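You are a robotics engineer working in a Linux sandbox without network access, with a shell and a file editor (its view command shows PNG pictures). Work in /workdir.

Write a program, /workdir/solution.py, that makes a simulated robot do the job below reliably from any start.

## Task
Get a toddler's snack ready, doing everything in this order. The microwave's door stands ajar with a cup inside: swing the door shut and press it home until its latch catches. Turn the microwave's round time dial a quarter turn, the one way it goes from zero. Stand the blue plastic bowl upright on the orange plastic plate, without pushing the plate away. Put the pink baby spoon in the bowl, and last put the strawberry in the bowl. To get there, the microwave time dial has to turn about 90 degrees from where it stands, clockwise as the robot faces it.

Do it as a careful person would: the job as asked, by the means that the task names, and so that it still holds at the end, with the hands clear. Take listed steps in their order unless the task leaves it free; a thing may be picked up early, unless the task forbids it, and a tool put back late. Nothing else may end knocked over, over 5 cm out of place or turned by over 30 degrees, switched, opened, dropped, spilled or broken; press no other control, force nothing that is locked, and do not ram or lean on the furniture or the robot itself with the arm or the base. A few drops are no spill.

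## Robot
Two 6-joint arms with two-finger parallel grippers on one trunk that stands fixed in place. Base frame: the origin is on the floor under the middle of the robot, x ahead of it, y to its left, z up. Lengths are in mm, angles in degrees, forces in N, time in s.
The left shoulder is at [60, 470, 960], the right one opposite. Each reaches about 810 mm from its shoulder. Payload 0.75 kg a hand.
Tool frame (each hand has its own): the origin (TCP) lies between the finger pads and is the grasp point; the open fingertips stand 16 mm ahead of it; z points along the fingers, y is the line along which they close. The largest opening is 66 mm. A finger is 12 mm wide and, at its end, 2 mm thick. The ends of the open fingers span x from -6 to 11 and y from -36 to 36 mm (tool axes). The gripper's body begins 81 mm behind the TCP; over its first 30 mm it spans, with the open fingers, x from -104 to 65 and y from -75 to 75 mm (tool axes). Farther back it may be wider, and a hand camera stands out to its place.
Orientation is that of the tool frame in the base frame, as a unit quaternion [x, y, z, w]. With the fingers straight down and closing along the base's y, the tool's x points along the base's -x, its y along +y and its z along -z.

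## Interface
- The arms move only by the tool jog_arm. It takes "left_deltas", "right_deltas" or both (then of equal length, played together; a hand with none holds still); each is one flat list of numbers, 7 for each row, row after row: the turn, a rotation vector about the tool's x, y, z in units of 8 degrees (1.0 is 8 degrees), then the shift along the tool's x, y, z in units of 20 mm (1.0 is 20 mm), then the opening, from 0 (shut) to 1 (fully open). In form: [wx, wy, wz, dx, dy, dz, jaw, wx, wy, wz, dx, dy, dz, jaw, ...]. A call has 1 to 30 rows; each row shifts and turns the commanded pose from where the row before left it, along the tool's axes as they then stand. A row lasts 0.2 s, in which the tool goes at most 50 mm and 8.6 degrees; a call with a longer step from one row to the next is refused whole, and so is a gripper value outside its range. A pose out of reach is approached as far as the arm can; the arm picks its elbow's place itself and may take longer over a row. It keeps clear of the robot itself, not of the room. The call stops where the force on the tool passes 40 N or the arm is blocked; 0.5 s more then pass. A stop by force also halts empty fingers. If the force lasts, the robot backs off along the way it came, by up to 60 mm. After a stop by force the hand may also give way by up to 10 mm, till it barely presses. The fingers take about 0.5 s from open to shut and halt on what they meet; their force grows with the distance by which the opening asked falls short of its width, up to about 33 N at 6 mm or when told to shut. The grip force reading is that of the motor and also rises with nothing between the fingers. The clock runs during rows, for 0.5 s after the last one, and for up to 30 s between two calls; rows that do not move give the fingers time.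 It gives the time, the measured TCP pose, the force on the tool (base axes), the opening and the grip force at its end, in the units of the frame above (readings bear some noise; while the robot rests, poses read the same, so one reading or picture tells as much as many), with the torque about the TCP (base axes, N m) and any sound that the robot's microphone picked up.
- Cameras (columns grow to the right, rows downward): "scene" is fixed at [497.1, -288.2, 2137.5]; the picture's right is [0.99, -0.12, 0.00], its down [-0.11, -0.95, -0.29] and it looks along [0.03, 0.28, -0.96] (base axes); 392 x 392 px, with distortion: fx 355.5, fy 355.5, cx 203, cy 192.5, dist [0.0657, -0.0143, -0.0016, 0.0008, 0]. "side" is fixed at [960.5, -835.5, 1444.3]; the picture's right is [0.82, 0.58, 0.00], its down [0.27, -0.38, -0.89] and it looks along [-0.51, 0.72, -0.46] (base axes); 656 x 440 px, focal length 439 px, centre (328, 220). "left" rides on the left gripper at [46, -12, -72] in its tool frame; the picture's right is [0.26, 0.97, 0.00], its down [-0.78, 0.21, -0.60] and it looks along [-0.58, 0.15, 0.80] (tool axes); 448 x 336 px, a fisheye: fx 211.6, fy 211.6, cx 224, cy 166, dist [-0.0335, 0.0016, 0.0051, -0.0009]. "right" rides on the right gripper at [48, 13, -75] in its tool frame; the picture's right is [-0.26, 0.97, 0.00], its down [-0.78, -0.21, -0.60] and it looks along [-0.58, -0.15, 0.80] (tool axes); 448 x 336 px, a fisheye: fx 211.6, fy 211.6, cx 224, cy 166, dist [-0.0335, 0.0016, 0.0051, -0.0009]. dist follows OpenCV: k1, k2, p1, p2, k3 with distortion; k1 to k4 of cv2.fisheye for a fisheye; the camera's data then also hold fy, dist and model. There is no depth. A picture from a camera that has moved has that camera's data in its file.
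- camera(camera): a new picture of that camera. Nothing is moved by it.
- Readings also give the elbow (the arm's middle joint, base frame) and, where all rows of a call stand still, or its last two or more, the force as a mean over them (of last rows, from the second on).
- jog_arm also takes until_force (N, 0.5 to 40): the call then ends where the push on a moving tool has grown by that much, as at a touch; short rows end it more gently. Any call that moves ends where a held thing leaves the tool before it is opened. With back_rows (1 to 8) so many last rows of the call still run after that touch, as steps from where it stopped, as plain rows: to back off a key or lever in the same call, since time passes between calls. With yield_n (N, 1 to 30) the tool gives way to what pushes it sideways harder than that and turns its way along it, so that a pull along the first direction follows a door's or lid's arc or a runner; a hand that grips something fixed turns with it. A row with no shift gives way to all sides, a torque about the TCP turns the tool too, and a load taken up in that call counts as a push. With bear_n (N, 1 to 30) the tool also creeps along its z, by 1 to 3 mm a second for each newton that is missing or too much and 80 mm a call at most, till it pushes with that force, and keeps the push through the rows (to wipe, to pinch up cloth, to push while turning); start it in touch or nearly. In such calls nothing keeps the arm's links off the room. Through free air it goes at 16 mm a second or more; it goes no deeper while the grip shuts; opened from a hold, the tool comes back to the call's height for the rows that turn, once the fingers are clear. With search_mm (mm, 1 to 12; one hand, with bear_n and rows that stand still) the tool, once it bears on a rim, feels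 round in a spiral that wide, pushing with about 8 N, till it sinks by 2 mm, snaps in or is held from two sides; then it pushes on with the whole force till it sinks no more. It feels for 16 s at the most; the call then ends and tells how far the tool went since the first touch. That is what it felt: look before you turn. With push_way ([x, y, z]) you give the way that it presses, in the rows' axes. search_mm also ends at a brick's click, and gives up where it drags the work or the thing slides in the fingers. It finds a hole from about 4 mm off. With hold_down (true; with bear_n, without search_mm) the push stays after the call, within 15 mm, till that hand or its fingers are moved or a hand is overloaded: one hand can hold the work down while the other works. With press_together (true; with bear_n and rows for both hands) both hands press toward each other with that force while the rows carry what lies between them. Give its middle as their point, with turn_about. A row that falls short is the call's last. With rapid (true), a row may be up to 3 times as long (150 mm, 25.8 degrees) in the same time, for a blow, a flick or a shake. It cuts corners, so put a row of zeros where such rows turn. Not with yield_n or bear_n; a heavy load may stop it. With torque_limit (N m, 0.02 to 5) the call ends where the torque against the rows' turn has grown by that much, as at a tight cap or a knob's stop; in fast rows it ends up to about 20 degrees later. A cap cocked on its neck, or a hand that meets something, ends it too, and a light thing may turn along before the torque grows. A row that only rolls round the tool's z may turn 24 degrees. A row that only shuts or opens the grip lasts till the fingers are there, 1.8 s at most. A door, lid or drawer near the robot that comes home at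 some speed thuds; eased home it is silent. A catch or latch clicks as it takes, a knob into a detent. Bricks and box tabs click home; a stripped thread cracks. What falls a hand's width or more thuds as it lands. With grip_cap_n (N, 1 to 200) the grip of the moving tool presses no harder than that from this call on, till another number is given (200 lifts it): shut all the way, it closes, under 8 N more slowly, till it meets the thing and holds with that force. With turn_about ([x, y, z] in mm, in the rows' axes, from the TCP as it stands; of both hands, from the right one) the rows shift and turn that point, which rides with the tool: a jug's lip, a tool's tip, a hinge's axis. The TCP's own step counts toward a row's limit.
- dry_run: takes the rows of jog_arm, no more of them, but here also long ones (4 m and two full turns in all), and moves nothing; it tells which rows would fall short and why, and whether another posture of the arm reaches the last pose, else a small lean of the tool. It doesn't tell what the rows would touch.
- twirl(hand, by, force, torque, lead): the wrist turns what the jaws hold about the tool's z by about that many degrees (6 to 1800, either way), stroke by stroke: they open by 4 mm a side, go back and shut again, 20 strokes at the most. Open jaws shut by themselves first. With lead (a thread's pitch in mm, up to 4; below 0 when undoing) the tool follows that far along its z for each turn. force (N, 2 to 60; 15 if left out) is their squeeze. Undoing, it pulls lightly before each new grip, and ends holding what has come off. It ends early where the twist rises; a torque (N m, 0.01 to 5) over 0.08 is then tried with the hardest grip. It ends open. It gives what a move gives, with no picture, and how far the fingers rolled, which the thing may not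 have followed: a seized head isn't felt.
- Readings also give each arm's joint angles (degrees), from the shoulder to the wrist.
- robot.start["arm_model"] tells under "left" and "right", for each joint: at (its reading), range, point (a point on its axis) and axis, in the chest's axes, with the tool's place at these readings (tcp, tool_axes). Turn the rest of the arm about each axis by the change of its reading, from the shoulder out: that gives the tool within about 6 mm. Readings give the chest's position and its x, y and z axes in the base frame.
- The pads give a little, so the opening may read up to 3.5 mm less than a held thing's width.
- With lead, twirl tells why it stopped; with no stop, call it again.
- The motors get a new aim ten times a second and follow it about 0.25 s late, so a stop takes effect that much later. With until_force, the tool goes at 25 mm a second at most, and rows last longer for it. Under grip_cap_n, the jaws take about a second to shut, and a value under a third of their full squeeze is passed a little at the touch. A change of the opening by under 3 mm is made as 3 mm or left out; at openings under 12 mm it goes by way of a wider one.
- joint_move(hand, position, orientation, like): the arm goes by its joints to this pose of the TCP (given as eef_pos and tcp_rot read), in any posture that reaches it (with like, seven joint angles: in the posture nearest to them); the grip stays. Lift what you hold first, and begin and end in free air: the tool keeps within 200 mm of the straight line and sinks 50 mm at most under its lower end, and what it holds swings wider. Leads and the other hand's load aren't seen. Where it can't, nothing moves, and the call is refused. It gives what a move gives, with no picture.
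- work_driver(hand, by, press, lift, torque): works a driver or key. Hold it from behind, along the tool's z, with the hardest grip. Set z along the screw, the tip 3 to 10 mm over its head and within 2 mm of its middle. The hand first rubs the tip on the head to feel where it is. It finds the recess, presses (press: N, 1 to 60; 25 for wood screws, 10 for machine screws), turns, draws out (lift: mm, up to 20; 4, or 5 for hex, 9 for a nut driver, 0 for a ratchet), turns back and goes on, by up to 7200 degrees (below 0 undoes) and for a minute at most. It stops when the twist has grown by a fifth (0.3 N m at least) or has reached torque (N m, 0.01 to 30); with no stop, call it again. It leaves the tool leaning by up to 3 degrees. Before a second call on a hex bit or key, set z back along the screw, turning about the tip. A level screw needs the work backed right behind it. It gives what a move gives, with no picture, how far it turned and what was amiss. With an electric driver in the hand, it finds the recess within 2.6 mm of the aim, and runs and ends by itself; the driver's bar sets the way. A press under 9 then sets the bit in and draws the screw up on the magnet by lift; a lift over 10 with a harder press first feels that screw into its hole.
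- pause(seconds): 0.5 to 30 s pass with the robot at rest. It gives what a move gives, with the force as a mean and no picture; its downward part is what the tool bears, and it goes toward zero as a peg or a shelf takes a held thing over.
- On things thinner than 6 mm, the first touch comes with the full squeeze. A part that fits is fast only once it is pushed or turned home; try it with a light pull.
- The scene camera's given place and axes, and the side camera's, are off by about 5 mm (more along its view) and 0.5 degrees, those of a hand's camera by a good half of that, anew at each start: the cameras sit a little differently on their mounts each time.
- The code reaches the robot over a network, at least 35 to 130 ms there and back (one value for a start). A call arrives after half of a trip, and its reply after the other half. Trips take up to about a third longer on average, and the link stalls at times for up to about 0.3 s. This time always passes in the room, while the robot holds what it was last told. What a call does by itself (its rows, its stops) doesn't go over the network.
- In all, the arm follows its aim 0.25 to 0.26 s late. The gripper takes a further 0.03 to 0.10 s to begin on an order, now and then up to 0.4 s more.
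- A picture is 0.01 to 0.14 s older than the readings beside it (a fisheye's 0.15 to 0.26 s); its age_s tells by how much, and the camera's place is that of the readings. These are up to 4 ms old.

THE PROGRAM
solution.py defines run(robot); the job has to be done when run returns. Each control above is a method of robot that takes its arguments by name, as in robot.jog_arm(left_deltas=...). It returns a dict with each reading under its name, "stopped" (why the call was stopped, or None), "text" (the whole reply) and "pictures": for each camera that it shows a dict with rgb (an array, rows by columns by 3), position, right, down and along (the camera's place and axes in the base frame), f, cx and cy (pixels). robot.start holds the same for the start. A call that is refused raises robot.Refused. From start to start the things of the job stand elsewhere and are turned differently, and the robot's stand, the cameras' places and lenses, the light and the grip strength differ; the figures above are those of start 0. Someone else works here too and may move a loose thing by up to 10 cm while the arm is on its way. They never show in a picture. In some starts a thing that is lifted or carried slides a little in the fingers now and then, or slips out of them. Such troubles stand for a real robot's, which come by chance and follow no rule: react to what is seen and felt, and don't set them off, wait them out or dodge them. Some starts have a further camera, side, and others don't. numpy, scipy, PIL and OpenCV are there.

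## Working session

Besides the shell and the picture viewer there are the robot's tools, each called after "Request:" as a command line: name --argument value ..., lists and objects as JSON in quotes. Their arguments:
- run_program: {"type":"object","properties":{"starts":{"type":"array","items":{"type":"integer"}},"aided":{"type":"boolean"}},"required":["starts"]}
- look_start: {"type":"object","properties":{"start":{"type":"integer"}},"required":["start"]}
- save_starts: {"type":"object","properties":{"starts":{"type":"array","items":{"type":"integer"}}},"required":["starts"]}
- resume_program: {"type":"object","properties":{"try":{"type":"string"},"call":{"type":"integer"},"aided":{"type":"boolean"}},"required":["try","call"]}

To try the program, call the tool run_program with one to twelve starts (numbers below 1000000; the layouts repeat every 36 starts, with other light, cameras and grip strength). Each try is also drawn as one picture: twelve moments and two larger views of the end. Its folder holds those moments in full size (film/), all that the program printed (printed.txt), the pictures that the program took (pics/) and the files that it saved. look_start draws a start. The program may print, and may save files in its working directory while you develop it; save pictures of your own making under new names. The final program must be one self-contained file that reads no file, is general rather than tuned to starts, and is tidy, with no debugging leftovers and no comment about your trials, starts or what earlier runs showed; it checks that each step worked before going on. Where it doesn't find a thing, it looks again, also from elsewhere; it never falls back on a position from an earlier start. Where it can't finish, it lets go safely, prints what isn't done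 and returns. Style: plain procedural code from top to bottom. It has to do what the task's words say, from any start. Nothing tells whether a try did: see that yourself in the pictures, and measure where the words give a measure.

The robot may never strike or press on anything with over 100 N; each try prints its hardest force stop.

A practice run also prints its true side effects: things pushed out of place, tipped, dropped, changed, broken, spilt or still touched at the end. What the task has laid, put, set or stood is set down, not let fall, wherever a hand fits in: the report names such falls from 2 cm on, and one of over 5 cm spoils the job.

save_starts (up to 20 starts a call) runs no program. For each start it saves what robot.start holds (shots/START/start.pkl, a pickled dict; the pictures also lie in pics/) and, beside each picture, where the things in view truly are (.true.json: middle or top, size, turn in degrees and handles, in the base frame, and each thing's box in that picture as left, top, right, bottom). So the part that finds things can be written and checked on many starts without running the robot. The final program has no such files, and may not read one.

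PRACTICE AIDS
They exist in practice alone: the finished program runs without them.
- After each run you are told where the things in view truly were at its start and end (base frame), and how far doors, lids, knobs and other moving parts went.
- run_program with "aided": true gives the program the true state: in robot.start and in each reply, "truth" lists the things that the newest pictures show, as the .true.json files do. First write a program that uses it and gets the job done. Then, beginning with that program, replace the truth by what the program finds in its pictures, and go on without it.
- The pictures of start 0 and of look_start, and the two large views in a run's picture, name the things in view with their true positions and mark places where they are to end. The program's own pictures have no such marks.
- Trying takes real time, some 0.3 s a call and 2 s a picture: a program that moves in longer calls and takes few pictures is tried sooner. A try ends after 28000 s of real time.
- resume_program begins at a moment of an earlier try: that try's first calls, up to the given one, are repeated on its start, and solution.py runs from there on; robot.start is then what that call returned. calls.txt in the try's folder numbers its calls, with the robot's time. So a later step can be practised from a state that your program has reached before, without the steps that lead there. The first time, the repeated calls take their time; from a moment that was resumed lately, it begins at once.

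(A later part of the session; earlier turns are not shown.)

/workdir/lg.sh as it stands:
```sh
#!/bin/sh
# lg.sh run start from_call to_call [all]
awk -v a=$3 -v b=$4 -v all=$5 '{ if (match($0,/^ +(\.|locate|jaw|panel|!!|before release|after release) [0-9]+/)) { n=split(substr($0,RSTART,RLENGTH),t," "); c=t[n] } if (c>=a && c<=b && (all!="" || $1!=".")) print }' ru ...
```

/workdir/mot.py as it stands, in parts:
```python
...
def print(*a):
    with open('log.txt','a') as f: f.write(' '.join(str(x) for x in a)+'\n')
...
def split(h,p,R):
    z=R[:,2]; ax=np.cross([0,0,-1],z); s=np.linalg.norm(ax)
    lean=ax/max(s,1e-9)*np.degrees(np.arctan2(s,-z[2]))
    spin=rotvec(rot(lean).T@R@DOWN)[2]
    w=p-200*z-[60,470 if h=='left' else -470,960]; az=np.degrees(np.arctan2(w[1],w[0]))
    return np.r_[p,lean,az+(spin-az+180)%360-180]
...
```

```bash
cd /workdir; cat > t23.py <<'EOF'
"""first measured hold after each pick vs nominal"""
import re,glob
for f in sorted(glob.glob('runs/0[01][09]*/log.txt')):
    last=None; E=None; first=False
    for l in open(f):
        l=re.sub(r'array| +(?= )','',l).strip()
        if l.startswith('plan_pick'): last=l
        if l.startswith('locate') and ' hand ' in l and 'held' not in l: E=l.split('(')[-1].split(')')[0]
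        if l.startswith('# pick') and 'True' in l: first=True; pe=E
        if l.startswith('hold') and first:
            first=False
            m=re.match(r"plan_pick (\w+) \('(\w)\w+', \((\[.*?\])\), '(.*?)', \((\[.*?\])\), '(.*?)', (\d+)",last)
            if m: print(f[5:16],m[1],m[2],m[3],m[4],'|',m[6],m[7],'E',pe,'|',l)
EOF
python3 t23.py | sort -k2,2 -k4,6 | cut -c1-200
```

```text
010_start0/ bowl l [-51. , -9. , 27.5] tilt 46 toward -67 | tilt 46 toward -52 541 E [-1.7, -0.7, 0. ] | hold bowl 3.6 [-50.1 -8.8 24.9] [-2.6 6.8 -1.2]
010_start0/ bowl l [-51. , -9. , 27.5] tilt 46 toward -67 | tilt 53 toward -57 552 E [-0.8, 0.3, 0. ] | hold bowl 3.6 [-51.7 -9.1 25.5] [-1.2 6.9 4.4]
010_start24 bowl r [-51. , -9. , 27.5] tilt 46 toward -67 | tilt 46 toward 23 400 E [-1.7, -1.3, 0. ] | hold bowl 4.6 [-51.6 -9.1 27.4] [-3.2 7.7 0.1]
010_start29 bowl l [-51. , -9. , 27.5] tilt 46 toward -67 | tilt 53 toward -57 549 E [-4.5, 3.4, 0. ] | hold bowl 5.9 [-52.3 -9.2 26.8] [-2.9 9.4 5. ]
010_start29 bowl r [-51. , -9. , 27.5] tilt 46 toward -67 | tilt 46 toward 8 440 E [-3.8, 2.2, 0. ] | hold bowl 4.6 [-49.1 -8.7 25.3] [-1.1 8.4 1.8]
010_start6/ bowl r [-51. , 0. , 27.5] tilt 22 toward 0 | tilt 22 toward 0 528 E [ 0.2, -0.3, 0. ] | hold bowl 2.2 [-57.3 -0. 24. ] [-1.2 1. -3.2]
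010_start0/ bowl r [-51. , 2.7, 27.5] tilt 26 toward 36 | tilt 26 toward 21 492 E [-2.4, 0.9, 0. ] | hold bowl 2.3 [-49.5 2.6 26.7] [-2.4 4.5 -3.2]
010_start0/ bowl r [-51. , 9. , 27.5] tilt 46 toward 67 | tilt 46 toward 22 438 E [-3.1, 1.1, 0. ] | hold bowl 5.0 [-51.4 9.1 26.3] [-0.9 9. -6. ]
010_start0/ bowl r [-51. , 9. , 27.5] tilt 46 toward 67 | tilt 46 toward 22 447 E [-3.2, 0.9, 0. ] | hold bowl 3.0 [-50.9 9. 26. ] [-2.4 8. -5.6]
010_start0/ bowl r [-51. , 9. , 27.5] tilt 46 toward 67 | tilt 46 toward 22 447 E [-3.2, 0.9, 0. ] | hold bowl 4.0 [-51.6 9.1 26.8] [-2.5 9.4 -7.3]
010_start0/ bowl r [-51. , 9. , 27.5] tilt 46 toward 67 | tilt 46 toward 22 447 E [-3.3, 1. , 0. ] | hold bowl 4.6 [-51.8 9.1 27.4] [-1.4 9.2 -7.1]
010_start0/ bowl r [-51. , 9. , 27.5] tilt 46 toward 67 | tilt 46 toward 22 452 E [-3.2, 0.9, 0. ] | hold bowl 2.6 [-50. 8.8 24.5] [-7. 5.1 -8.9]
010_start0/ bowl r [-51. , 9. , 27.5] tilt 46 toward 67 | tilt 46 toward 22 453 E [-3.4, 0.8, 0. ] | hold bowl 4.0 [-50.1 8.8 25.4] [ -6.7 8.2 -12.3]
010_start0/ bowl r [-51. , 9. , 27.5] tilt 46 toward 67 | tilt 46 toward 22 453 E [-3.5, 0.9, 0. ] | hold bowl 5.0 [-51.6 9.1 25.5] [ -5.2 9.7 -10.4]
010_start0/ bowl r [-51. , 9. , 27.5] tilt 46 toward 67 | tilt 49 toward 32 547 E [-3.6, 1.7, 0. ] | hold bowl 5.3 [-52.1 9.2 25.6] [-3.3 10.2 -8.7]
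010_start1/ bowl r [-51. , 9. , 27.5] tilt 46 toward 67 | tilt 46 toward 22 492 E [0. , 0.9, 0. ] | hold bowl 4.5 [-51.9 9.2 24.2] [0.5 3.3 1.1]
010_start26 bowl r [-51. , 9. , 27.5] tilt 46 toward 67 | tilt 53 toward 27 543 E [1.1, 1. , 0. ] | hold bowl 2.5 [-52. 9.2 28.2] [ 0.3 5.9 -1.9]
010_start29 bowl r [-51. , 9. , 27.5] tilt 46 toward 67 | tilt 46 toward 52 537 E [-1.7, -0.1, 0. ] | hold bowl 2.6 [-49.9 8.8 27.3] [-2.3 6. -7.2]
010_start1/ spoon r [-20. , 0. , 3.9] tilt 48 toward 0 | tilt 48 toward 90 553 E [-3.2, -0.6, 0. ] | hold spoon 9.8 [-18.2 2.2 7.5] [2.4 5.3 2.7]
010_start29 spoon r [-20. , 0. , 3.9] tilt 48 toward 180 | tilt 48 toward 53 573 E [-2.3, 2.1, 0. ] | hold spoon 9.2 [-16.1 -0.7 4.4] [ 0.4 -2.2 -1.4]
010_start0/ spoon r [-50. , 0. , 3.9] tilt 48 toward 0 | tilt 48 toward -73 524 E [-1.7, 0.4, 0. ] | hold spoon 10.2 [-51.9 0.9 6.1] [-0.4 -2.7 0.8]
010_start24 spoon r [-50. , 0. , 3.9] tilt 48 toward 0 | tilt 48 toward 22 349 E [-0.3, -0.1, 0. ] | hold spoon 10.5 [-51.7 -0.5 4.7] [-1.1 1.4 1.5]
010_start29 spoon l [-50. , 0. , 3.9] tilt 48 toward 0 | tilt 48 toward -16 567 E [-0.3, 3.8, 0. ] | hold spoon 10.2 [-50. 0. 3.9] [0. 0. 0.] same
010_start29 spoon r [-50. , 0. , 3.9] tilt 48 toward 0 | tilt 48 toward -72 521 E [-2.8, -0.1, 0. ] | hold spoon 10.2 [-51.7 0.6 5.9] [ 0.4 -2.1 0.6]
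010_start0/ spoon r [8. , 0. , 2.6] tilt 30 toward 180 | tilt 30 toward -28 535 E [-0.2, -0. , 0. ] | hold spoon 6.9 [11.5 -0.3 4.7] [-0.6 0.8 0.3]
010_start26 spoon r [8. , 0. , 2.6] tilt 30 toward 180 | tilt 30 toward -96 491 E [ 2. , -0.1, 0. ] | hold spoon 7.2 [ 9.8 -0. 4.3] [ 1.2 -1.7 -0.7]
010_start6/ spoon r [8. , 0. , 1.4] tilt 15 toward 180 | tilt 15 toward -52 490 E [-0.5, -1.2, 0. ] | hold spoon 7.5 [ 9.2 -0.1 3.5] [-2.1 0.8 -0.3]
```

```bash
cd /workdir; W=190 ./lg.sh 010 0 525 650 | head -70; python3 t21.py plate 010:0:565,568 >/dev/null 2>&1; cat t21.py
```

```text
 before release 528 Tbowl=[564.0, -61.0, 940.0] yaw 33.0 tilt 3 z[913.0, 966.0] Tplate=[623.0, 79.0, 926.0] yaw -69.0 tilt 0 z[915.0, 937.0]
 jaw 529 26 w 26.4 grip 0.1
 after release 535 Tbowl=[563.0, -62.0, 938.0] yaw 33.0 tilt 0 z[915.0, 961.0] Tplate=[623.0, 79.0, 926.0] yaw -69.0 tilt 0 z[915.0, 937.0]
 locate 539 plate fixed (([629.7, 77.6, 915.2]), 3, ([-0., 0., 0.])) Tplate=[623.0, 79.0, 926.0] yaw -69.0 tilt 0 z[915.0, 937.0] 0.1
 locate 539 bowl fixed (([566.5, -64.2, 914. ]), 15, ([0., 0., 0.])) Tbowl=[563.0, -62.0, 938.0] yaw 33.0 tilt 0 z[915.0, 961.0] 0.1
# served 0 off 155 shift [3.7 -7.7 -7.6] counter 914 call 539 t 719.1
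 locate 540 spoon fixed (([663.3, -411.8, 914.3]), 154, ([0., 0., 0.])) Tspoon=[662.0, -410.0, 919.0] yaw 64.0 tilt 0 z[915.0, 923.0] 0.1
 locate 540 strawberry fixed (([594.7, 227.4, 913.3]), 90, ([0., 0., 0.])) Tstrawberry=[590.0, 230.0, 931.0] yaw -90.0 tilt 0 z[915.0, 948.0] 0.0
 plan_pick bowl ('left', ([-51. , -9. , 27.5]), 'tilt 46 toward -67', ([515.5, -73.2, 941.4]), 'tilt 53 toward -57', 551) 0.3
 locate 542 bowl hand (([562.4, -66.8, 907.1]), 15, ([-1.5, -0.7, 0. ])) Tbowl=[563.0, -62.0, 938.0] yaw 33.0 tilt 0 z[915.0, 961.0] 0.1
 plan_pick bowl ('left', ([-51. , -9. , 27.5]), 'tilt 46 toward -67', ([511.4, -75.8, 934.6]), 'tilt 53 toward -57', 549) 0.4
 locate 544 bowl hand (([562. , -70. , 903.7]), 15, ([-1. , 0.2, 0. ])) Tbowl=[563.0, -62.0, 938.0] yaw 33.0 tilt 0 z[915.0, 961.0] 0.1
 plan_pick bowl ('left', ([-51. , -9. , 27.5]), 'tilt 46 toward -67', ([511. , -79. , 931.1]), 'tilt 53 toward -57', 550) 0.4
 locate 546 bowl hand (([563.2, -70.8, 904.6]), 15, ([-0.8, 0.3, 0. ])) Tbowl=[563.0, -62.0, 938.0] yaw 33.0 tilt 0 z[915.0, 961.0] 0.1
 plan_pick bowl ('left', ([-51. , -9. , 27.5]), 'tilt 46 toward -67', ([512.2, -79.8, 932. ]), 'tilt 53 toward -57', 552) 0.3
 jaw 554 0 w 3.6 grip 33.0
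# pick ['bowl'] True call 555 t 742.8
 plan_put bowl (([572.2, 62. , 937.1]), 'tilt 49 toward -62', 'thing', ([-0.2, 0. , 10.2]), ([0., -7., 0.]), 'goal', 522)
 locate 562 bowl hand held (([612.5, 93. , 958.3]), 0, ([-0.9, 7. , 0. ])) Tbowl=[609.0, 103.0, 995.0] yaw 27.0 tilt 17 z[950.0, 1039.0] 0.0
 hold bowl 3.6 [-51.7 -9.1 25.5] [-1.2 6.9 4.4] 
 locate 562 plate hand (([619.8, 72.5, 906.2]), 3, ([-1.9, -2.1, 0. ])) Tplate=[623.0, 79.0, 926.0] yaw -69.0 tilt 0 z[915.0, 937.0] 0.1
 plan_put bowl (([565.2, 63.3, 935.3]), 'tilt 48 toward -64', 'thing', ([-0.2, 0. , 10.2]), ([0., -7., 0.]), 'goal', 523)
 locate 565 bowl hand held (([612.3, 89.6, 943.6]), 0, ([-0.6, -0.8, 0. ])) Tbowl=[609.0, 98.0, 972.0] yaw 30.0 tilt 10 z[935.0, 1008.0] 0.0
 hold bowl 3.6 [-52.3 -9.2 24. ] [-0.6 -0.8 0.3] 
 locate 565 plate hand (([620.8, 48.1, 887.8]), 3, ([2.4, -0.6, 0. ])) Tplate=[623.0, 79.0, 926.0] yaw -69.0 tilt 0 z[915.0, 937.0] 0.1
 plan_put bowl (([568.5, 38.9, 918.7]), 'tilt 46 toward -69', 'thing', ([0., 0., 7.]), ([0., 0., 0.]), 'goal', 548)
 locate 568 bowl hand held (([610.1, 57.7, 921.2]), 0, ([-0.1, -0.7, 0. ])) Tbowl=[613.0, 69.0, 950.0] yaw 30.0 tilt 4 z[921.0, 979.0] 0.0
 hold bowl 3.6 [-48.3 -8.5 23.1] [-0.1 -0.7 4.4] 
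 locate 568 plate hand (([616.3, 43.9, 886.4]), 3, ([0.5, -0.7, 0. ])) Tplate=[623.0, 79.0, 926.0] yaw -69.0 tilt 0 z[915.0, 937.0] 0.1
 plan_put bowl (([568. , 35.4, 916.5]), 'tilt 46 toward -64', 'thing', ([0., 0., 7.]), ([0., 0., 0.]), 'goal', 541)
 before release 578 Tbowl=[620.0, 53.0, 948.0] yaw 33.0 tilt 8 z[914.0, 982.0] Tplate=[623.0, 78.0, 926.0] yaw -69.0 tilt 0 z[915.0, 937.0]
 jaw 579 26 w 25.4 grip 0.0
 after release 585 Tbowl=[605.0, 47.0, 944.0] yaw 13.0 tilt 0 z[921.0, 967.0] Tplate=[616.0, 71.0, 926.0] yaw -80.0 tilt 0 z[915.0, 937.0]
 locate 588 plate fixed (([607.9, 35.9, 887. ]), 3, ([-0., -0., 0.])) Tplate=[616.0, 71.0, 926.0] yaw -80.0 tilt 0 z[915.0, 937.0] 0.1
 locate 588 bowl fixed (([594.8, 10.9, 892.7]), 0, ([0., -0., 0.])) Tbowl=[605.0, 47.0, 944.0] yaw 13.0 tilt 0 z[921.0, 967.0] 0.1
# served 0 off 28 shift [-9.7 -41.4 -35.1] counter 886 call 588 t 784.1
 locate 589 spoon fixed (([650. , -445.5, 886.9]), 154, ([0., 0., 0.])) Tspoon=[662.0, -410.0, 919.0] yaw 64.0 tilt 0 z[915.0, 923.0] 0.1
 locate 589 strawberry fixed (([581.3, 194. , 885.8]), 90, ([0., 0., 0.])) Tstrawberry=[590.0, 230.0, 931.0] yaw -90.0 tilt 0 z[915.0, 948.0] 0.1
 plan_pick bowl ('left', ([-51. , -9. , 27.5]), 'tilt 46 toward -67', ([547.8, -11. , 920.2]), 'tilt 46 toward -52', 544) 0.4
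 locate 591 bowl hand (([608.3, 39.3, 910.1]), 0, ([-2.4, -0.2, 0. ])) Tbowl=[605.0, 47.0, 944.0] yaw 13.0 tilt 0 z[921.0, 967.0] 0.1
 plan_pick bowl ('left', ([-51. , -9. , 27.5]), 'tilt 46 toward -67', ([561.4, 17.4, 937.5]), 'tilt 46 toward -52', 540) 0.3
 locate 593 bowl hand (([608.6, 35.9, 910.6]), 0, ([-2.3, -0.5, 0. ])) Tbowl=[605.0, 47.0, 944.0] yaw 13.0 tilt 0 z[921.0, 967.0] 0.1
 plan_pick bowl ('left', ([-51. , -9. , 27.5]), 'tilt 46 toward -67', ([561.7, 14. , 938. ]), 'tilt 46 toward -52', 542) 0.4
 locate 596 bowl hand (([608., 37., 912.]), 0, ([-1.7, -0.7, 0. ])) Tbowl=[605.0, 47.0, 944.0] yaw 13.0 tilt 0 z[921.0, 967.0] 0.1
 plan_pick bowl ('left', ([-51. , -9. , 27.5]), 'tilt 46 toward -67', ([561.1, 15.1, 939.5]), 'tilt 46 toward -52', 541) 0.4
 jaw 604 0 w 3.6 grip 33.2
# pick ['bowl'] True call 605 t 807.8
 plan_put bowl (([574.3, 40.1, 940. ]), 'tilt 46 toward -52', 'thing', ([0., 0., 7.]), ([0., 0., -0.]), 'goal', 537)
 locate 609 bowl hand held (([602.6, 86.1, 955.9]), 15, ([-4.3, 5.9, 0. ])) Tbowl=[602.0, 91.0, 992.0] yaw 5.0 tilt 8 z[959.0, 1025.0] 0.0
 hold bowl 3.6 [-50.1 -8.8 24.9] [-2.6 6.8 -1.2] 
 locate 609 plate hand (([610.3, 78. , 918.7]), 3, ([-7. , 1.6, 0. ])) Tplate=[618.0, 72.0, 926.0] yaw -80.0 tilt 0 z[915.0, 937.0] 0.1
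 plan_put bowl (([564.2, 56.5, 950.6]), 'tilt 47 toward -61', 'thing', ([0., 0., 7.]), ([0., 0., -0.]), 'goal', 529)
 locate 612 bowl hand held (([601.2, 92.8, 952.3]), 15, ([-0.2, -0.5, 0. ])) Tbowl=[602.0, 98.0, 982.0] yaw 4.0 tilt 3 z[955.0, 1009.0] 0.0
 hold bowl 3.6 [-49.3 -8.7 24. ] [-0.4 -0.4 -0.5] 
 locate 612 plate hand (([615.2, 64. , 904.4]), 3, ([-1.8, -0.8, 0. ])) Tplate=[618.0, 72.0, 926.0] yaw -80.0 tilt 0 z[915.0, 937.0] 0.1
 plan_put bowl (([569.9, 42.9, 935.4]), 'tilt 47 toward -61', 'thing', ([0., 0., 7.]), ([0., 0., -0.]), 'goal', 536)
 before release 621 Tbowl=[616.0, 67.0, 946.0] yaw 2.0 tilt 4 z[917.0, 975.0] Tplate=[619.0, 72.0, 926.0] yaw -80.0 tilt 0 z[915.0, 937.0]
 jaw 622 26 w 26.4 grip 0.1
 after release 628 Tbowl=[617.0, 67.0, 944.0] yaw 3.0 tilt 0 z[921.0, 967.0] Tplate=[619.0, 71.0, 926.0] yaw -80.0 tilt 0 z[915.0, 937.0]
 locate 631 plate fixed (([618. , 63.4, 904.9]), 3, ([-0., 0., 0.])) Tplate=[619.0, 71.0, 926.0] yaw -80.0 tilt 0 z[915.0, 937.0] 0.0
 locate 631 bowl fixed (([613.3, 59.7, 910.9]), 15, ([0., -0., 0.])) Tbowl=[617.0, 67.0, 944.0] yaw 3.0 tilt 0 z[921.0, 967.0] 0.0
 area spoon 0
 area spoon 56
# served 1 off 6 shift [-2.4 -13.3 -17.2] counter 904 call 633 t 841.3
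 locate 634 spoon fixed (([657.3, -417.5, 904.9]), 154, ([0., -0., 0.])) Tspoon=[662.0, -410.0, 919.0] yaw 64.0 tilt 0 z[915.0, 923.0] 0.1
 locate 634 strawberry fixed (([588.3, 222. , 903.7]), 90, ([0., 0., 0.])) Tstrawberry=[590.0, 230.0, 931.0] yaw -90.0 tilt 0 z[915.0, 948.0] 0.1
 plan_pick spoon ('right', ([-20. , 0. , 2.6]), 'tilt 30 toward 180', ([675.3, -426.2, 907.5]), 'tilt 30 toward -26', 546) 1.1
 locate 636 spoon hand (([662.9, -408. , 911.5]), 152, ([-0.4, 1.7, 0. ])) Tspoon=[662.0, -410.0, 919.0] yaw 64.0 tilt 0 z[915.0, 923.0] 0.1
 plan_pick spoon ('right', ([8. , 0. , 2.6]), 'tilt 30 toward 180', ([655.8, -404.3, 914.2]), 'tilt 30 toward -28', 536) 1.1
 locate 638 spoon hand (([661.5, -407.8, 914.7]), 152, ([-0.2, 0. , 0. ])) Tspoon=[662.0, -410.0, 919.0] yaw 64.0 tilt 0 z[915.0, 923.0] 0.1
from vt import *
ims=[]
for a in sys.argv[2:]:
    run,start,calls=a.split(':')
    for rec in load(run,start):
        if str(rec[-1]) in calls.split(',') and rec[1]==sys.argv[1]: ims.append(draw((prep(rec[0]),*rec[1:])))
sheet(ims)
```

```bash
cd /workdir; W=210 ./lg.sh 010 1 15 125 a | cut -c1-200 | head -120
```

```text
 . 15 press_door l [741.2 286. 1105.8] err [-1.3 -1.2 -0.2] F [-33.7, 12.6, -9.7] w 0.0 J [21, 36, 0, 46, -29, 40, 33] d 579 b [0.1 -0.3]
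 . 16 press_door l [743.2 285.7 1105.8] err [-1. -1.5 -0.2] F [-5.0, -2.0, 6.3] w 0.0 J [21, 37, 0, 45, -30, 40, 34] d 579 b [0.1 -0.1]
 !! 17 jog_arm [] stopped in row 4 (left hand):  at 40 N 
 . 17 press_door l [743.3 285.1 1105.6] err [-2.9 -2.1 -0.4] F [-12.5, 4.0, -2.2] w 0.0 J [21, 37, 0, 45, -29, 40, 33] d 580 b [0. 0.]
 pressed False False [-13.3 -2.1 -0.4] Tdoor=2.1
 . 18 shut_door l [708.5 290.1 1097.4] err [2. 2.9 -8.6] F [26.9, -10.3, 4.6] w 0.0 J [22, 28, 0, 62, -36, 35, 40] d 548 b [0.6 -0.1]
 . 19 shut_door l [626.9 246.8 1090.7] err [0.4 0.6 -0.3] F [17.8, -11.6, 0.0] w 0.0 J [29, 14, 0, 90, -71, 24, 78] d 468 b [0.5 -0.3]
 . 20 reach l [664.9 167.9 1038.5] err [-0.8 -0.9 3. ] F [-14.4, 9.1, 2.8] w 0.0 J [32, 28, 0, 85, -126, 21, 130] d 485 b [0.2 -0.6]
 . 21 reach l [666.6 168.8 1036.5] err [0.9 -0. 1. ] F [-15.5, 9.4, 1.6] w 0.0 J [32, 29, 0, 84, -124, 22, 129] d 487 b [0.3 -0.2]
 jaw 22 66 w 66.0 grip 0.0
 panel 23 (([756.9, 150.4, 1030.9]), ([-1.2, 1.1, -0.2])) 2.3
 door 2.2 Tdoor=2.6
 . 24 shut_door l [626.1 245.2 1090.1] err [-0.8 -5.2 -0.8] F [17.6, -8.2, -2.0] w 0.0 J [29, 13, 0, 90, -73, 24, 80] d 466 b [0.6 -0.4]
 . 25 shut_door l [685.5 300.8 1109.8] err [-1.4 -0.2 3.9] F [-20.2, 6.7, -7.1] w 0.0 J [18, 20, 0, 73, -22, 25, 25] d 519 b [0.1 -0.6]
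 . 26 shut_door l [717.1 299.9 1105.9] err [0.5 5.1 0. ] F [-21.9, 9.2, -7.0] w 0.0 J [18, 27, 0, 61, -25, 30, 28] d 548 b [-0. -0.7]
 . 27 shut_door l [734.6 292.4 1105.8] err [0.4 -0.3 -0.1] F [-24.9, 10.5, -8.2] w 0.0 J [19, 33, 0, 53, -26, 34, 30] d 566 b [-0. -0.7]
 . 28 press_door l [737.1 291.1 1106.4] err [-0.5 -0.3 0.5] F [-25.0, 11.5, -9.3] w 0.0 J [20, 34, 0, 50, -31, 37, 34] d 571 b [-0.2 -1. ]
 . 29 press_door l [740.4 290.8 1105.5] err [0.3 -0.7 -0.4] F [-26.3, 11.9, -8.5] w 0.0 J [20, 36, 0, 48, -30, 38, 34] d 575 b [0.1 -0.4]
 . 30 press_door l [742.1 290.6 1105.9] err [-1.3 -0.8 0. ] F [-26.7, 9.6, -6.5] w 0.0 J [20, 36, 0, 47, -30, 39, 33] d 577 b [0.1 -0.3]
 . 31 press_door l [743.8 290.4 1105.7] err [-1.3 -1. -0.2] F [-24.0, 6.4, -2.0] w 0.0 J [20, 36, 0, 46, -29, 39, 33] d 578 b [-0. -0.4]
 !! 32 jog_arm [] stopped in row 3 (left hand):  at 40 N 
 . 32 press_door l [744.8 289.6 1105.5] err [-2. -1.9 -0.4] F [7.4, -2.9, 6.4] w 0.0 J [20, 37, 0, 45, -29, 39, 32] d 579 b [0. 0.]
 !! 33 jog_arm [] stopped in row 2 (left hand):  at 40 N 
 !! 34 jog_arm [] stopped in row 2 (left hand):  at 40 N 
 !! 35 jog_arm [] stopped in row 2 (left hand):  at 40 N 
 !! 36 jog_arm [] stopped in row 2 (left hand):  at 40 N 
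 !! 37 jog_arm [] stopped in row 2 (left hand):  at 40 N 
 !! 38 jog_arm [] stopped in row 2 (left hand):  at 40 N 
 !! 39 jog_arm ['heard: click'] stopped in row 2 (left hand):  at 40 N 
 pressed True True [-7.7 -2.7 -12.8] Tdoor=0.0
 !! 40 jog_arm [] stopped in row 2 (left hand):  at 40 N 
 . 40 shut_door l [744. 288.2 1097.9] err [37.1 -3.2 -8. ] F [-29.8, 11.0, -12.0] w 0.0 J [20, 41, 0, 35, -24, 49, 27] d 592 b [0. 0.]
 . 41 shut_door l [632. 252.8 1074.6] err [5.1 2.4 -16.3] F [17.7, -9.9, -0.5] w 0.0 J [28, 15, 0, 90, -70, 24, 78] d 468 b [1.6 0.2]
 . 42 reach l [664.9 167.9 1038.9] err [-0.5 -2. 3.5] F [-15.1, 10.5, 2.5] w 0.0 J [33, 29, 0, 84, -120, 23, 125] d 488 b [1.4 0.3]
 . 43 reach l [664.7 168.9 1037. ] err [-0.8 -1. 1.6] F [3.2, -0.7, 5.7] w 0.0 J [33, 29, 0, 84, -120, 24, 127] d 487 b [1.4 0.2]
 jaw 44 66 w 65.7 grip 0.2
 panel 45 (([757. , 150.7, 1031. ]), ([-1.3, 1. , -0.2])) 2.1
 door -0.8 Tdoor=0.0
# shut_door [] True call 45 t 71.8
 . 46 reach l [664.8 168.7 1036.8] err [-0.7 -1.5 1.3] F [-16.0, 7.9, 2.8] w 65.7 J [33, 29, 0, 84, -121, 24, 127] d 487 b [1.4 0.2]
 panel 47 (([757. , 151. , 1030.7]), ([-1.2, 1.1, 0. ])) 2.2
 dial -3 Tdial=0.0
 . 48 reach l [705. 158.8 1038.5] err [0.1 -0.2 1.5] F [-19.0, 9.0, 2.1] w 25.7 J [32, 36, 0, 71, -112, 21, 118] d 525 b [1.1 0. ]
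 . 49 reach l [705.2 159.3 1037.9] err [0.4 0.3 0.9] F [-11.1, 4.8, 3.7] w 25.7 J [32, 36, 0, 71, -111, 21, 117] d 525 b [1.1 0. ]
 . 50 reach l [725.7 154. 1032.9] err [-0.4 -0.6 -0.7] F [-18.7, 8.7, 3.0] w 25.7 J [31, 41, 0, 63, -103, 19, 109] d 544 b [1.1 0.1]
 . 51 creep l [728.7 154.2 1033.1] err [0.5 0.6 0.6] F [-18.3, 8.4, 2.9] w 25.7 J [31, 42, 0, 62, -102, 19, 108] d 547 b [1.1 0.2]
 . 52 creep l [730.2 153.5 1032.4] err [-0.6 0.4 0.2] F [-19.4, 9.3, 4.1] w 25.7 J [31, 42, 0, 62, -102, 19, 107] d 548 b [1. -0.1]
 . 53 creep l [733.6 153.1 1031.8] err [0.3 0.4 -0.2] F [-18.5, 8.8, 3.2] w 25.7 J [30, 43, 0, 60, -100, 19, 105] d 551 b [1. 0.]
 . 54 creep l [735.8 152. 1031.4] err [-0. -0.2 -0.2] F [-20.1, 9.4, 3.7] w 25.7 J [30, 44, 0, 59, -100, 19, 105] d 553 b [1.1 0. ]
 . 55 creep l [738.4 152.1 1031.2] err [0. 0.3 -0.1] F [-20.2, 8.2, 3.6] w 25.7 J [30, 44, 0, 58, -98, 19, 103] d 555 b [1.1 0. ]
 . 56 creep l [740.8 151.3 1030.8] err [-0.1 -0.1 -0.2] F [-19.4, 9.6, 4.4] w 25.7 J [30, 45, 0, 57, -97, 19, 102] d 558 b [1.2 0.1]
 . 57 creep l [742.4 150.1 1031.1] err [-1.1 -0.8 0.5] F [-30.4, 12.7, 5.1] w 26.2 J [30, 45, 0, 56, -94, 18, 100] d 560 b [1. -0.]
 jaw 58 0 w 13.1 grip 12.3
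 !! 59 jog_arm [] stopped in row 8 (left hand):  at 40 N 
 . 59 turn_dial l [744.2 151.6 1030.6] err [0.7 0.7 -0.1] F [-6.3, 1.7, 0.6] w 13.1 J [30, 46, 0, 55, -93, 18, 73] d 561 b [0. 0.]
 jaw 60 30 w 30.1 grip 0.1
 . 61 creep l [740.4 151.7 1022.1] err [2.2 4.6 -8.6] F [16.1, -9.8, -7.9] w 30.2 J [30, 45, 0, 57, -96, 18, 77] d 557 b [0.4 -0.5]
 . 62 creep l [737.9 153.2 1031. ] err [2.8 4.6 -0.4] F [16.8, -9.3, -8.0] w 30.2 J [30, 44, 0, 58, -96, 18, 76] d 556 b [0.6 -0.2]
 . 63 creep l [731.9 148. 1031.5] err [-0.1 -2.1 -0.5] F [22.7, -10.3, -7.0] w 30.2 J [31, 43, 0, 60, -99, 18, 79] d 552 b [0.7 0.1]
 . 64 creep l [728.6 151. 1033.2] err [-0.2 -0.5 0.5] F [22.6, -10.2, -6.5] w 30.2 J [31, 42, 0, 62, -101, 19, 82] d 548 b [0.7 0.1]
 . 65 creep l [724.9 152.8 1032.9] err [-0.8 -0.3 -0.4] F [22.9, -11.3, -6.9] w 30.2 J [31, 41, 0, 63, -102, 19, 82] d 545 b [0.6 -0.2]
 . 66 creep l [722.7 154.8 1034.6] err [0.2 0.2 0.6] F [17.5, -10.0, -5.8] w 30.2 J [31, 40, 0, 64, -103, 19, 84] d 542 b [0.6 -0. ]
 . 67 creep l [719.5 156.6 1034.4] err [0.2 0.6 -0.2] F [22.5, -10.4, -6.8] w 30.2 J [31, 40, 0, 66, -105, 19, 86] d 538 b [0.5 -0.1]
 . 68 turn_dial l [685.2 163.2 1039.7] err [-0.3 0.1 -0.5] F [20.9, -11.0, -5.2] w 30.2 J [32, 33, 0, 77, -115, 22, 97] d 508 b [0.6 -0.3]
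 . 69 reach l [665.7 169.6 1034.7] err [0.3 -0.8 -0.5] F [19.0, -9.8, -3.2] w 30.2 J [33, 29, 0, 84, -120, 23, 126] d 488 b [0.7 -0.2]
 jaw 70 66 w 66.0 grip 0.0
 panel 71 (([757. , 151. , 1031.4]), ([-1.3, 0.8, 0.1])) 2.2
 dial 19 Tdial=23.2
 . 72 reach l [703.3 157.2 1044. ] err [-1.6 -1.8 6.1] F [-18.4, 9.5, 1.1] w 34.0 J [32, 36, 0, 71, -110, 21, 94] d 526 b [0.2 -0.3]
 . 73 reach l [704.6 159.2 1038.6] err [-0.3 0.1 0.7] F [-17.6, 8.1, 3.1] w 26.0 J [32, 36, 0, 71, -109, 21, 93] d 526 b [0.1 -0.3]
 . 74 reach l [725.6 154.5 1034.5] err [-0.5 -0.1 0.1] F [-18.1, 8.8, 2.6] w 26.0 J [31, 41, 0, 63, -101, 19, 85] d 545 b [0.1 -0.3]
 . 75 creep l [728.7 154.5 1034.9] err [0.6 0.4 0.9] F [-19.2, 8.5, 3.0] w 26.0 J [31, 42, 0, 62, -102, 19, 85] d 547 b [0.1 -0.3]
 . 76 creep l [731.2 153.7 1032.9] err [0.5 0.2 -0.7] F [-18.5, 9.1, 3.6] w 26.0 J [30, 42, 0, 61, -101, 19, 84] d 549 b [0.1 -0.5]
 . 77 creep l [732.7 153.2 1033.6] err [-0.6 0.2 0.4] F [-18.3, 8.8, 3.6] w 26.0 J [30, 43, 0, 60, -99, 18, 82] d 551 b [-0.1 -0.8]
 . 78 creep l [736.6 152.1 1032.3] err [0.7 -0.4 -0.4] F [-17.2, 10.2, 3.3] w 26.0 J [30, 44, 0, 58, -95, 19, 78] d 555 b [0.2 -0.2]
 . 79 creep l [737.8 151.7 1032.1] err [-0.6 -0.3 -0.2] F [-18.3, 8.3, 5.0] w 26.0 J [30, 44, 0, 58, -95, 19, 78] d 556 b [0.1 -0.1]
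 . 80 creep l [741.3 151.8 1031.8] err [0.4 0.3 -0.1] F [-18.0, 7.0, 5.0] w 26.0 J [30, 45, 0, 56, -94, 18, 77] d 559 b [0.3 0.1]
 . 81 creep l [742. 151. 1031.6] err [-1.5 0. 0.2] F [-33.3, 14.0, 5.8] w 26.3 J [30, 45, 0, 56, -93, 18, 77] d 560 b [0.3 -0.5]
 !! 82 jog_arm [] stopped in row 2 (left hand):  at 40 N 
 jaw 82 0 w 18.9 grip 0.6
 . 83 turn_dial l [743.8 151. 1032. ] err [0.3 0.1 0.6] F [-13.8, 8.0, 4.0] w 12.5 J [30, 46, 0, 56, -94, 19, 7] d 561 b [0.1 0.2]
 jaw 84 30 w 30.1 grip 0.0
 . 85 creep l [738.8 151.1 1023.9] err [-0.2 1.1 -6.4] F [21.1, -11.8, -5.5] w 30.6 J [31, 45, 0, 58, -96, 19, 8] d 556 b [0.2 -0.2]
 . 86 creep l [736.7 151.7 1028.8] err [0.9 0.7 -2.4] F [20.8, -11.1, -8.3] w 30.5 J [31, 44, 0, 59, -99, 19, 12] d 554 b [0.4 -0.4]
 . 87 creep l [733.3 152.7 1031.6] err [0.7 0.7 -0.5] F [21.0, -10.8, -8.0] w 30.5 J [31, 43, 0, 60, -99, 19, 12] d 552 b [0.6 -0.3]
 . 88 creep l [729.5 153.2 1032.7] err [0.2 0.2 -0.2] F [21.4, -11.6, -6.8] w 30.5 J [31, 42, 0, 61, -100, 19, 13] d 548 b [0.6 -0.1]
 . 89 creep l [725.2 153.9 1033.6] err [-0.8 -0.1 -0.2] F [21.6, -11.6, -6.5] w 30.5 J [31, 41, 0, 63, -102, 20, 15] d 545 b [0.4 -0.3]
 . 90 creep l [723.1 154.5 1034.8] err [0.4 -0.5 0.1] F [23.1, -11.3, -5.5] w 30.5 J [31, 41, 0, 64, -104, 20, 17] d 542 b [0.5 -0.1]
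 . 91 creep l [719.1 156.3 1035.7] err [-0.3 0.2 0.1] F [22.3, -11.4, -5.4] w 30.5 J [31, 40, 0, 66, -105, 20, 19] d 538 b [0.4 -0.4]
 . 92 turn_dial l [686.2 163.5 1041.7] err [0.6 0.4 0.4] F [20.8, -10.7, -4.8] w 30.5 J [33, 33, 0, 77, -114, 23, 29] d 509 b [0.4 -0.2]
 . 93 reach l [664.9 169.2 1035.4] err [-0.6 -1.2 -0.5] F [18.4, -12.1, -5.2] w 30.5 J [33, 29, 0, 84, -119, 24, 124] d 488 b [0.6 -0.1]
 jaw 94 66 w 66.0 grip 0.0
 panel 95 (([757.1, 151.1, 1030.8]), ([-1.2, 1.2, 0. ])) 2.2
 dial 88 Tdial=90.1
# turn_dial [] True call 95 t 142.4
 . 96 reach l [274.6 469.1 1145.7] err [-0.4 -0.9 0.7] F [2.6, -2.0, -8.8] w 66.0 J [0, -23, 0, 94, 0, 110, 0] d 457 b [0.1 -0.1]
 locate 97 plate fixed (([607.1, -60.1, 913.9]), 58, ([-0., -0., 0.])) Tplate=[606.0, -62.0, 926.0] yaw -2.0 tilt 0 z[915.0, 937.0] 0.0
 locate 97 bowl fixed (([712. , -251.9, 913.2]), 15, ([-0., 0., 0.])) Tbowl=[711.0, -254.0, 938.0] yaw 0.0 tilt 0 z[915.0, 961.0] 0.0
# served 0 off 219 shift [0. 0. 0.] counter 913 call 97 t 148.7
 locate 98 spoon fixed (([591.4, -325.8, 913.1]), 100, ([0., -0., 0.])) Tspoon=[590.0, -328.0, 919.0] yaw 10.0 tilt 0 z[915.0, 923.0] 0.0
 locate 98 strawberry fixed (([590.3, 132.5, 912.9]), 111, ([0., 0., 0.])) Tstrawberry=[590.0, 130.0, 931.0] yaw -90.0 tilt 0 z[915.0, 948.0] 0.0
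 plan_pick bowl ('right', ([-51. , 9. , 27.5]), 'tilt 46 toward 67', ([682.3, -209.4, 940.7]), 'tilt 46 toward 22', 537) 0.3
 . 99 reach r [631.8 -233.2 1034.7] err [-0.3 -3. -7.6] F [-16.6, -8.5, -3.5] w 66.0 J [23, 22, 0, 73, 0, 39, -30] d 520 b [0.2 -1.1]
 . 100 reach r [633.2 -228.8 1042.7] err [1.1 1.3 0.3] F [0.2, -0.2, -8.1] w 66.0 J [23, 22, 0, 72, -1, 39, -30] d 523 b [0.2 -0.6]
 locate 101 bowl hand (([713.5, -262.6, 906.9]), 15, ([-1.3, 0.2, 0. ])) Tbowl=[711.0, -254.0, 938.0] yaw 0.0 tilt 0 z[915.0, 961.0] 0.1
 plan_pick bowl ('right', ([-51. , 9. , 27.5]), 'tilt 46 toward 67', ([683.8, -220.2, 934.4]), 'tilt 46 toward 22', 533) 0.3
 . 102 reach r [647.5 -231.8 992.7] err [-1.4 2.8 -1.5] F [1.8, 2.0, 5.7] w 66.0 J [22, 26, 0, 75, 0, 33, -32] d 515 b [0.4 -0.5]
 . 103 reach r [649. -235.7 991.3] err [0. -1.1 -2.9] F [13.4, 5.1, -3.3] w 66.0 J [22, 26, 0, 75, 1, 32, -33] d 514 b [0.4 -0.5]
 . 104 reach r [649.6 -235.1 994.2] err [0.7 -0.6 -0. ] F [3.0, 1.1, -6.6] w 66.0 J [22, 26, 0, 75, 1, 32, -33] d 515 b [0.4 -0.4]
 locate 105 bowl hand (([659. , -250.5, 911.2]), 15, ([-0.8, -0.7, 0. ])) Tbowl=[655.0, -240.0, 938.0] yaw 0.0 tilt 0 z[915.0, 961.0] 0.1
 plan_pick bowl ('right', ([-51. , 9. , 27.5]), 'tilt 46 toward 67', ([629.3, -208.1, 938.7]), 'tilt 46 toward 22', 490) 0.3
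 . 106 travel r [650.1 -235.4 1041.8] err [0.5 -0.3 0.6] F [0.1, -0.7, -8.2] w 66.0 J [22, 25, 0, 68, 1, 40, -32] d 533 b [0.4 -0.8]
 . 107 reach r [578.9 -228.7 1040.5] err [-0.2 0.1 0.1] F [18.1, 7.8, 3.6] w 66.0 J [26, 12, 0, 87, -5, 35, -24] d 479 b [0.5 -0.6]
 locate 108 bowl hand (([657.4, -248.9, 906.6]), 15, ([-0.4, -0.5, 0. ])) Tbowl=[655.0, -240.0, 938.0] yaw 0.0 tilt 0 z[915.0, 961.0] 0.1
 plan_pick bowl ('right', ([-51. , 9. , 27.5]), 'tilt 46 toward 67', ([627.7, -206.4, 934.1]), 'tilt 46 toward 22', 488) 0.3
 . 109 reach r [592.5 -219.4 994.4] err [-0.4 1.4 0.5] F [2.6, 1.1, 6.7] w 66.0 J [26, 18, 0, 88, -6, 28, -23] d 474 b [0.6 -0.1]
 locate 110 bowl hand (([661.2, -250.6, 906.3]), 15, ([-0.2, -0.1, 0. ])) Tbowl=[655.0, -240.0, 938.0] yaw 0.0 tilt 0 z[915.0, 961.0] 0.1
 plan_pick bowl ('right', ([-51. , 9. , 27.5]), 'tilt 46 toward 67', ([631.5, -208.2, 933.8]), 'tilt 46 toward 22', 491) 0.3
 . 111 reach r [604.4 -218.2 968. ] err [-1.6 0.5 0.1] F [-15.1, -6.6, -1.0] w 66.0 J [26, 21, 0, 88, -6, 24, -23] d 473 b [0.3 -0.1]
 locate 112 bowl hand (([663.1, -251.7, 906.1]), 15, ([0. , 0.9, 0. ])) Tbowl=[655.0, -240.0, 938.0] yaw 0.0 tilt 0 z[915.0, 961.0] 0.1
```

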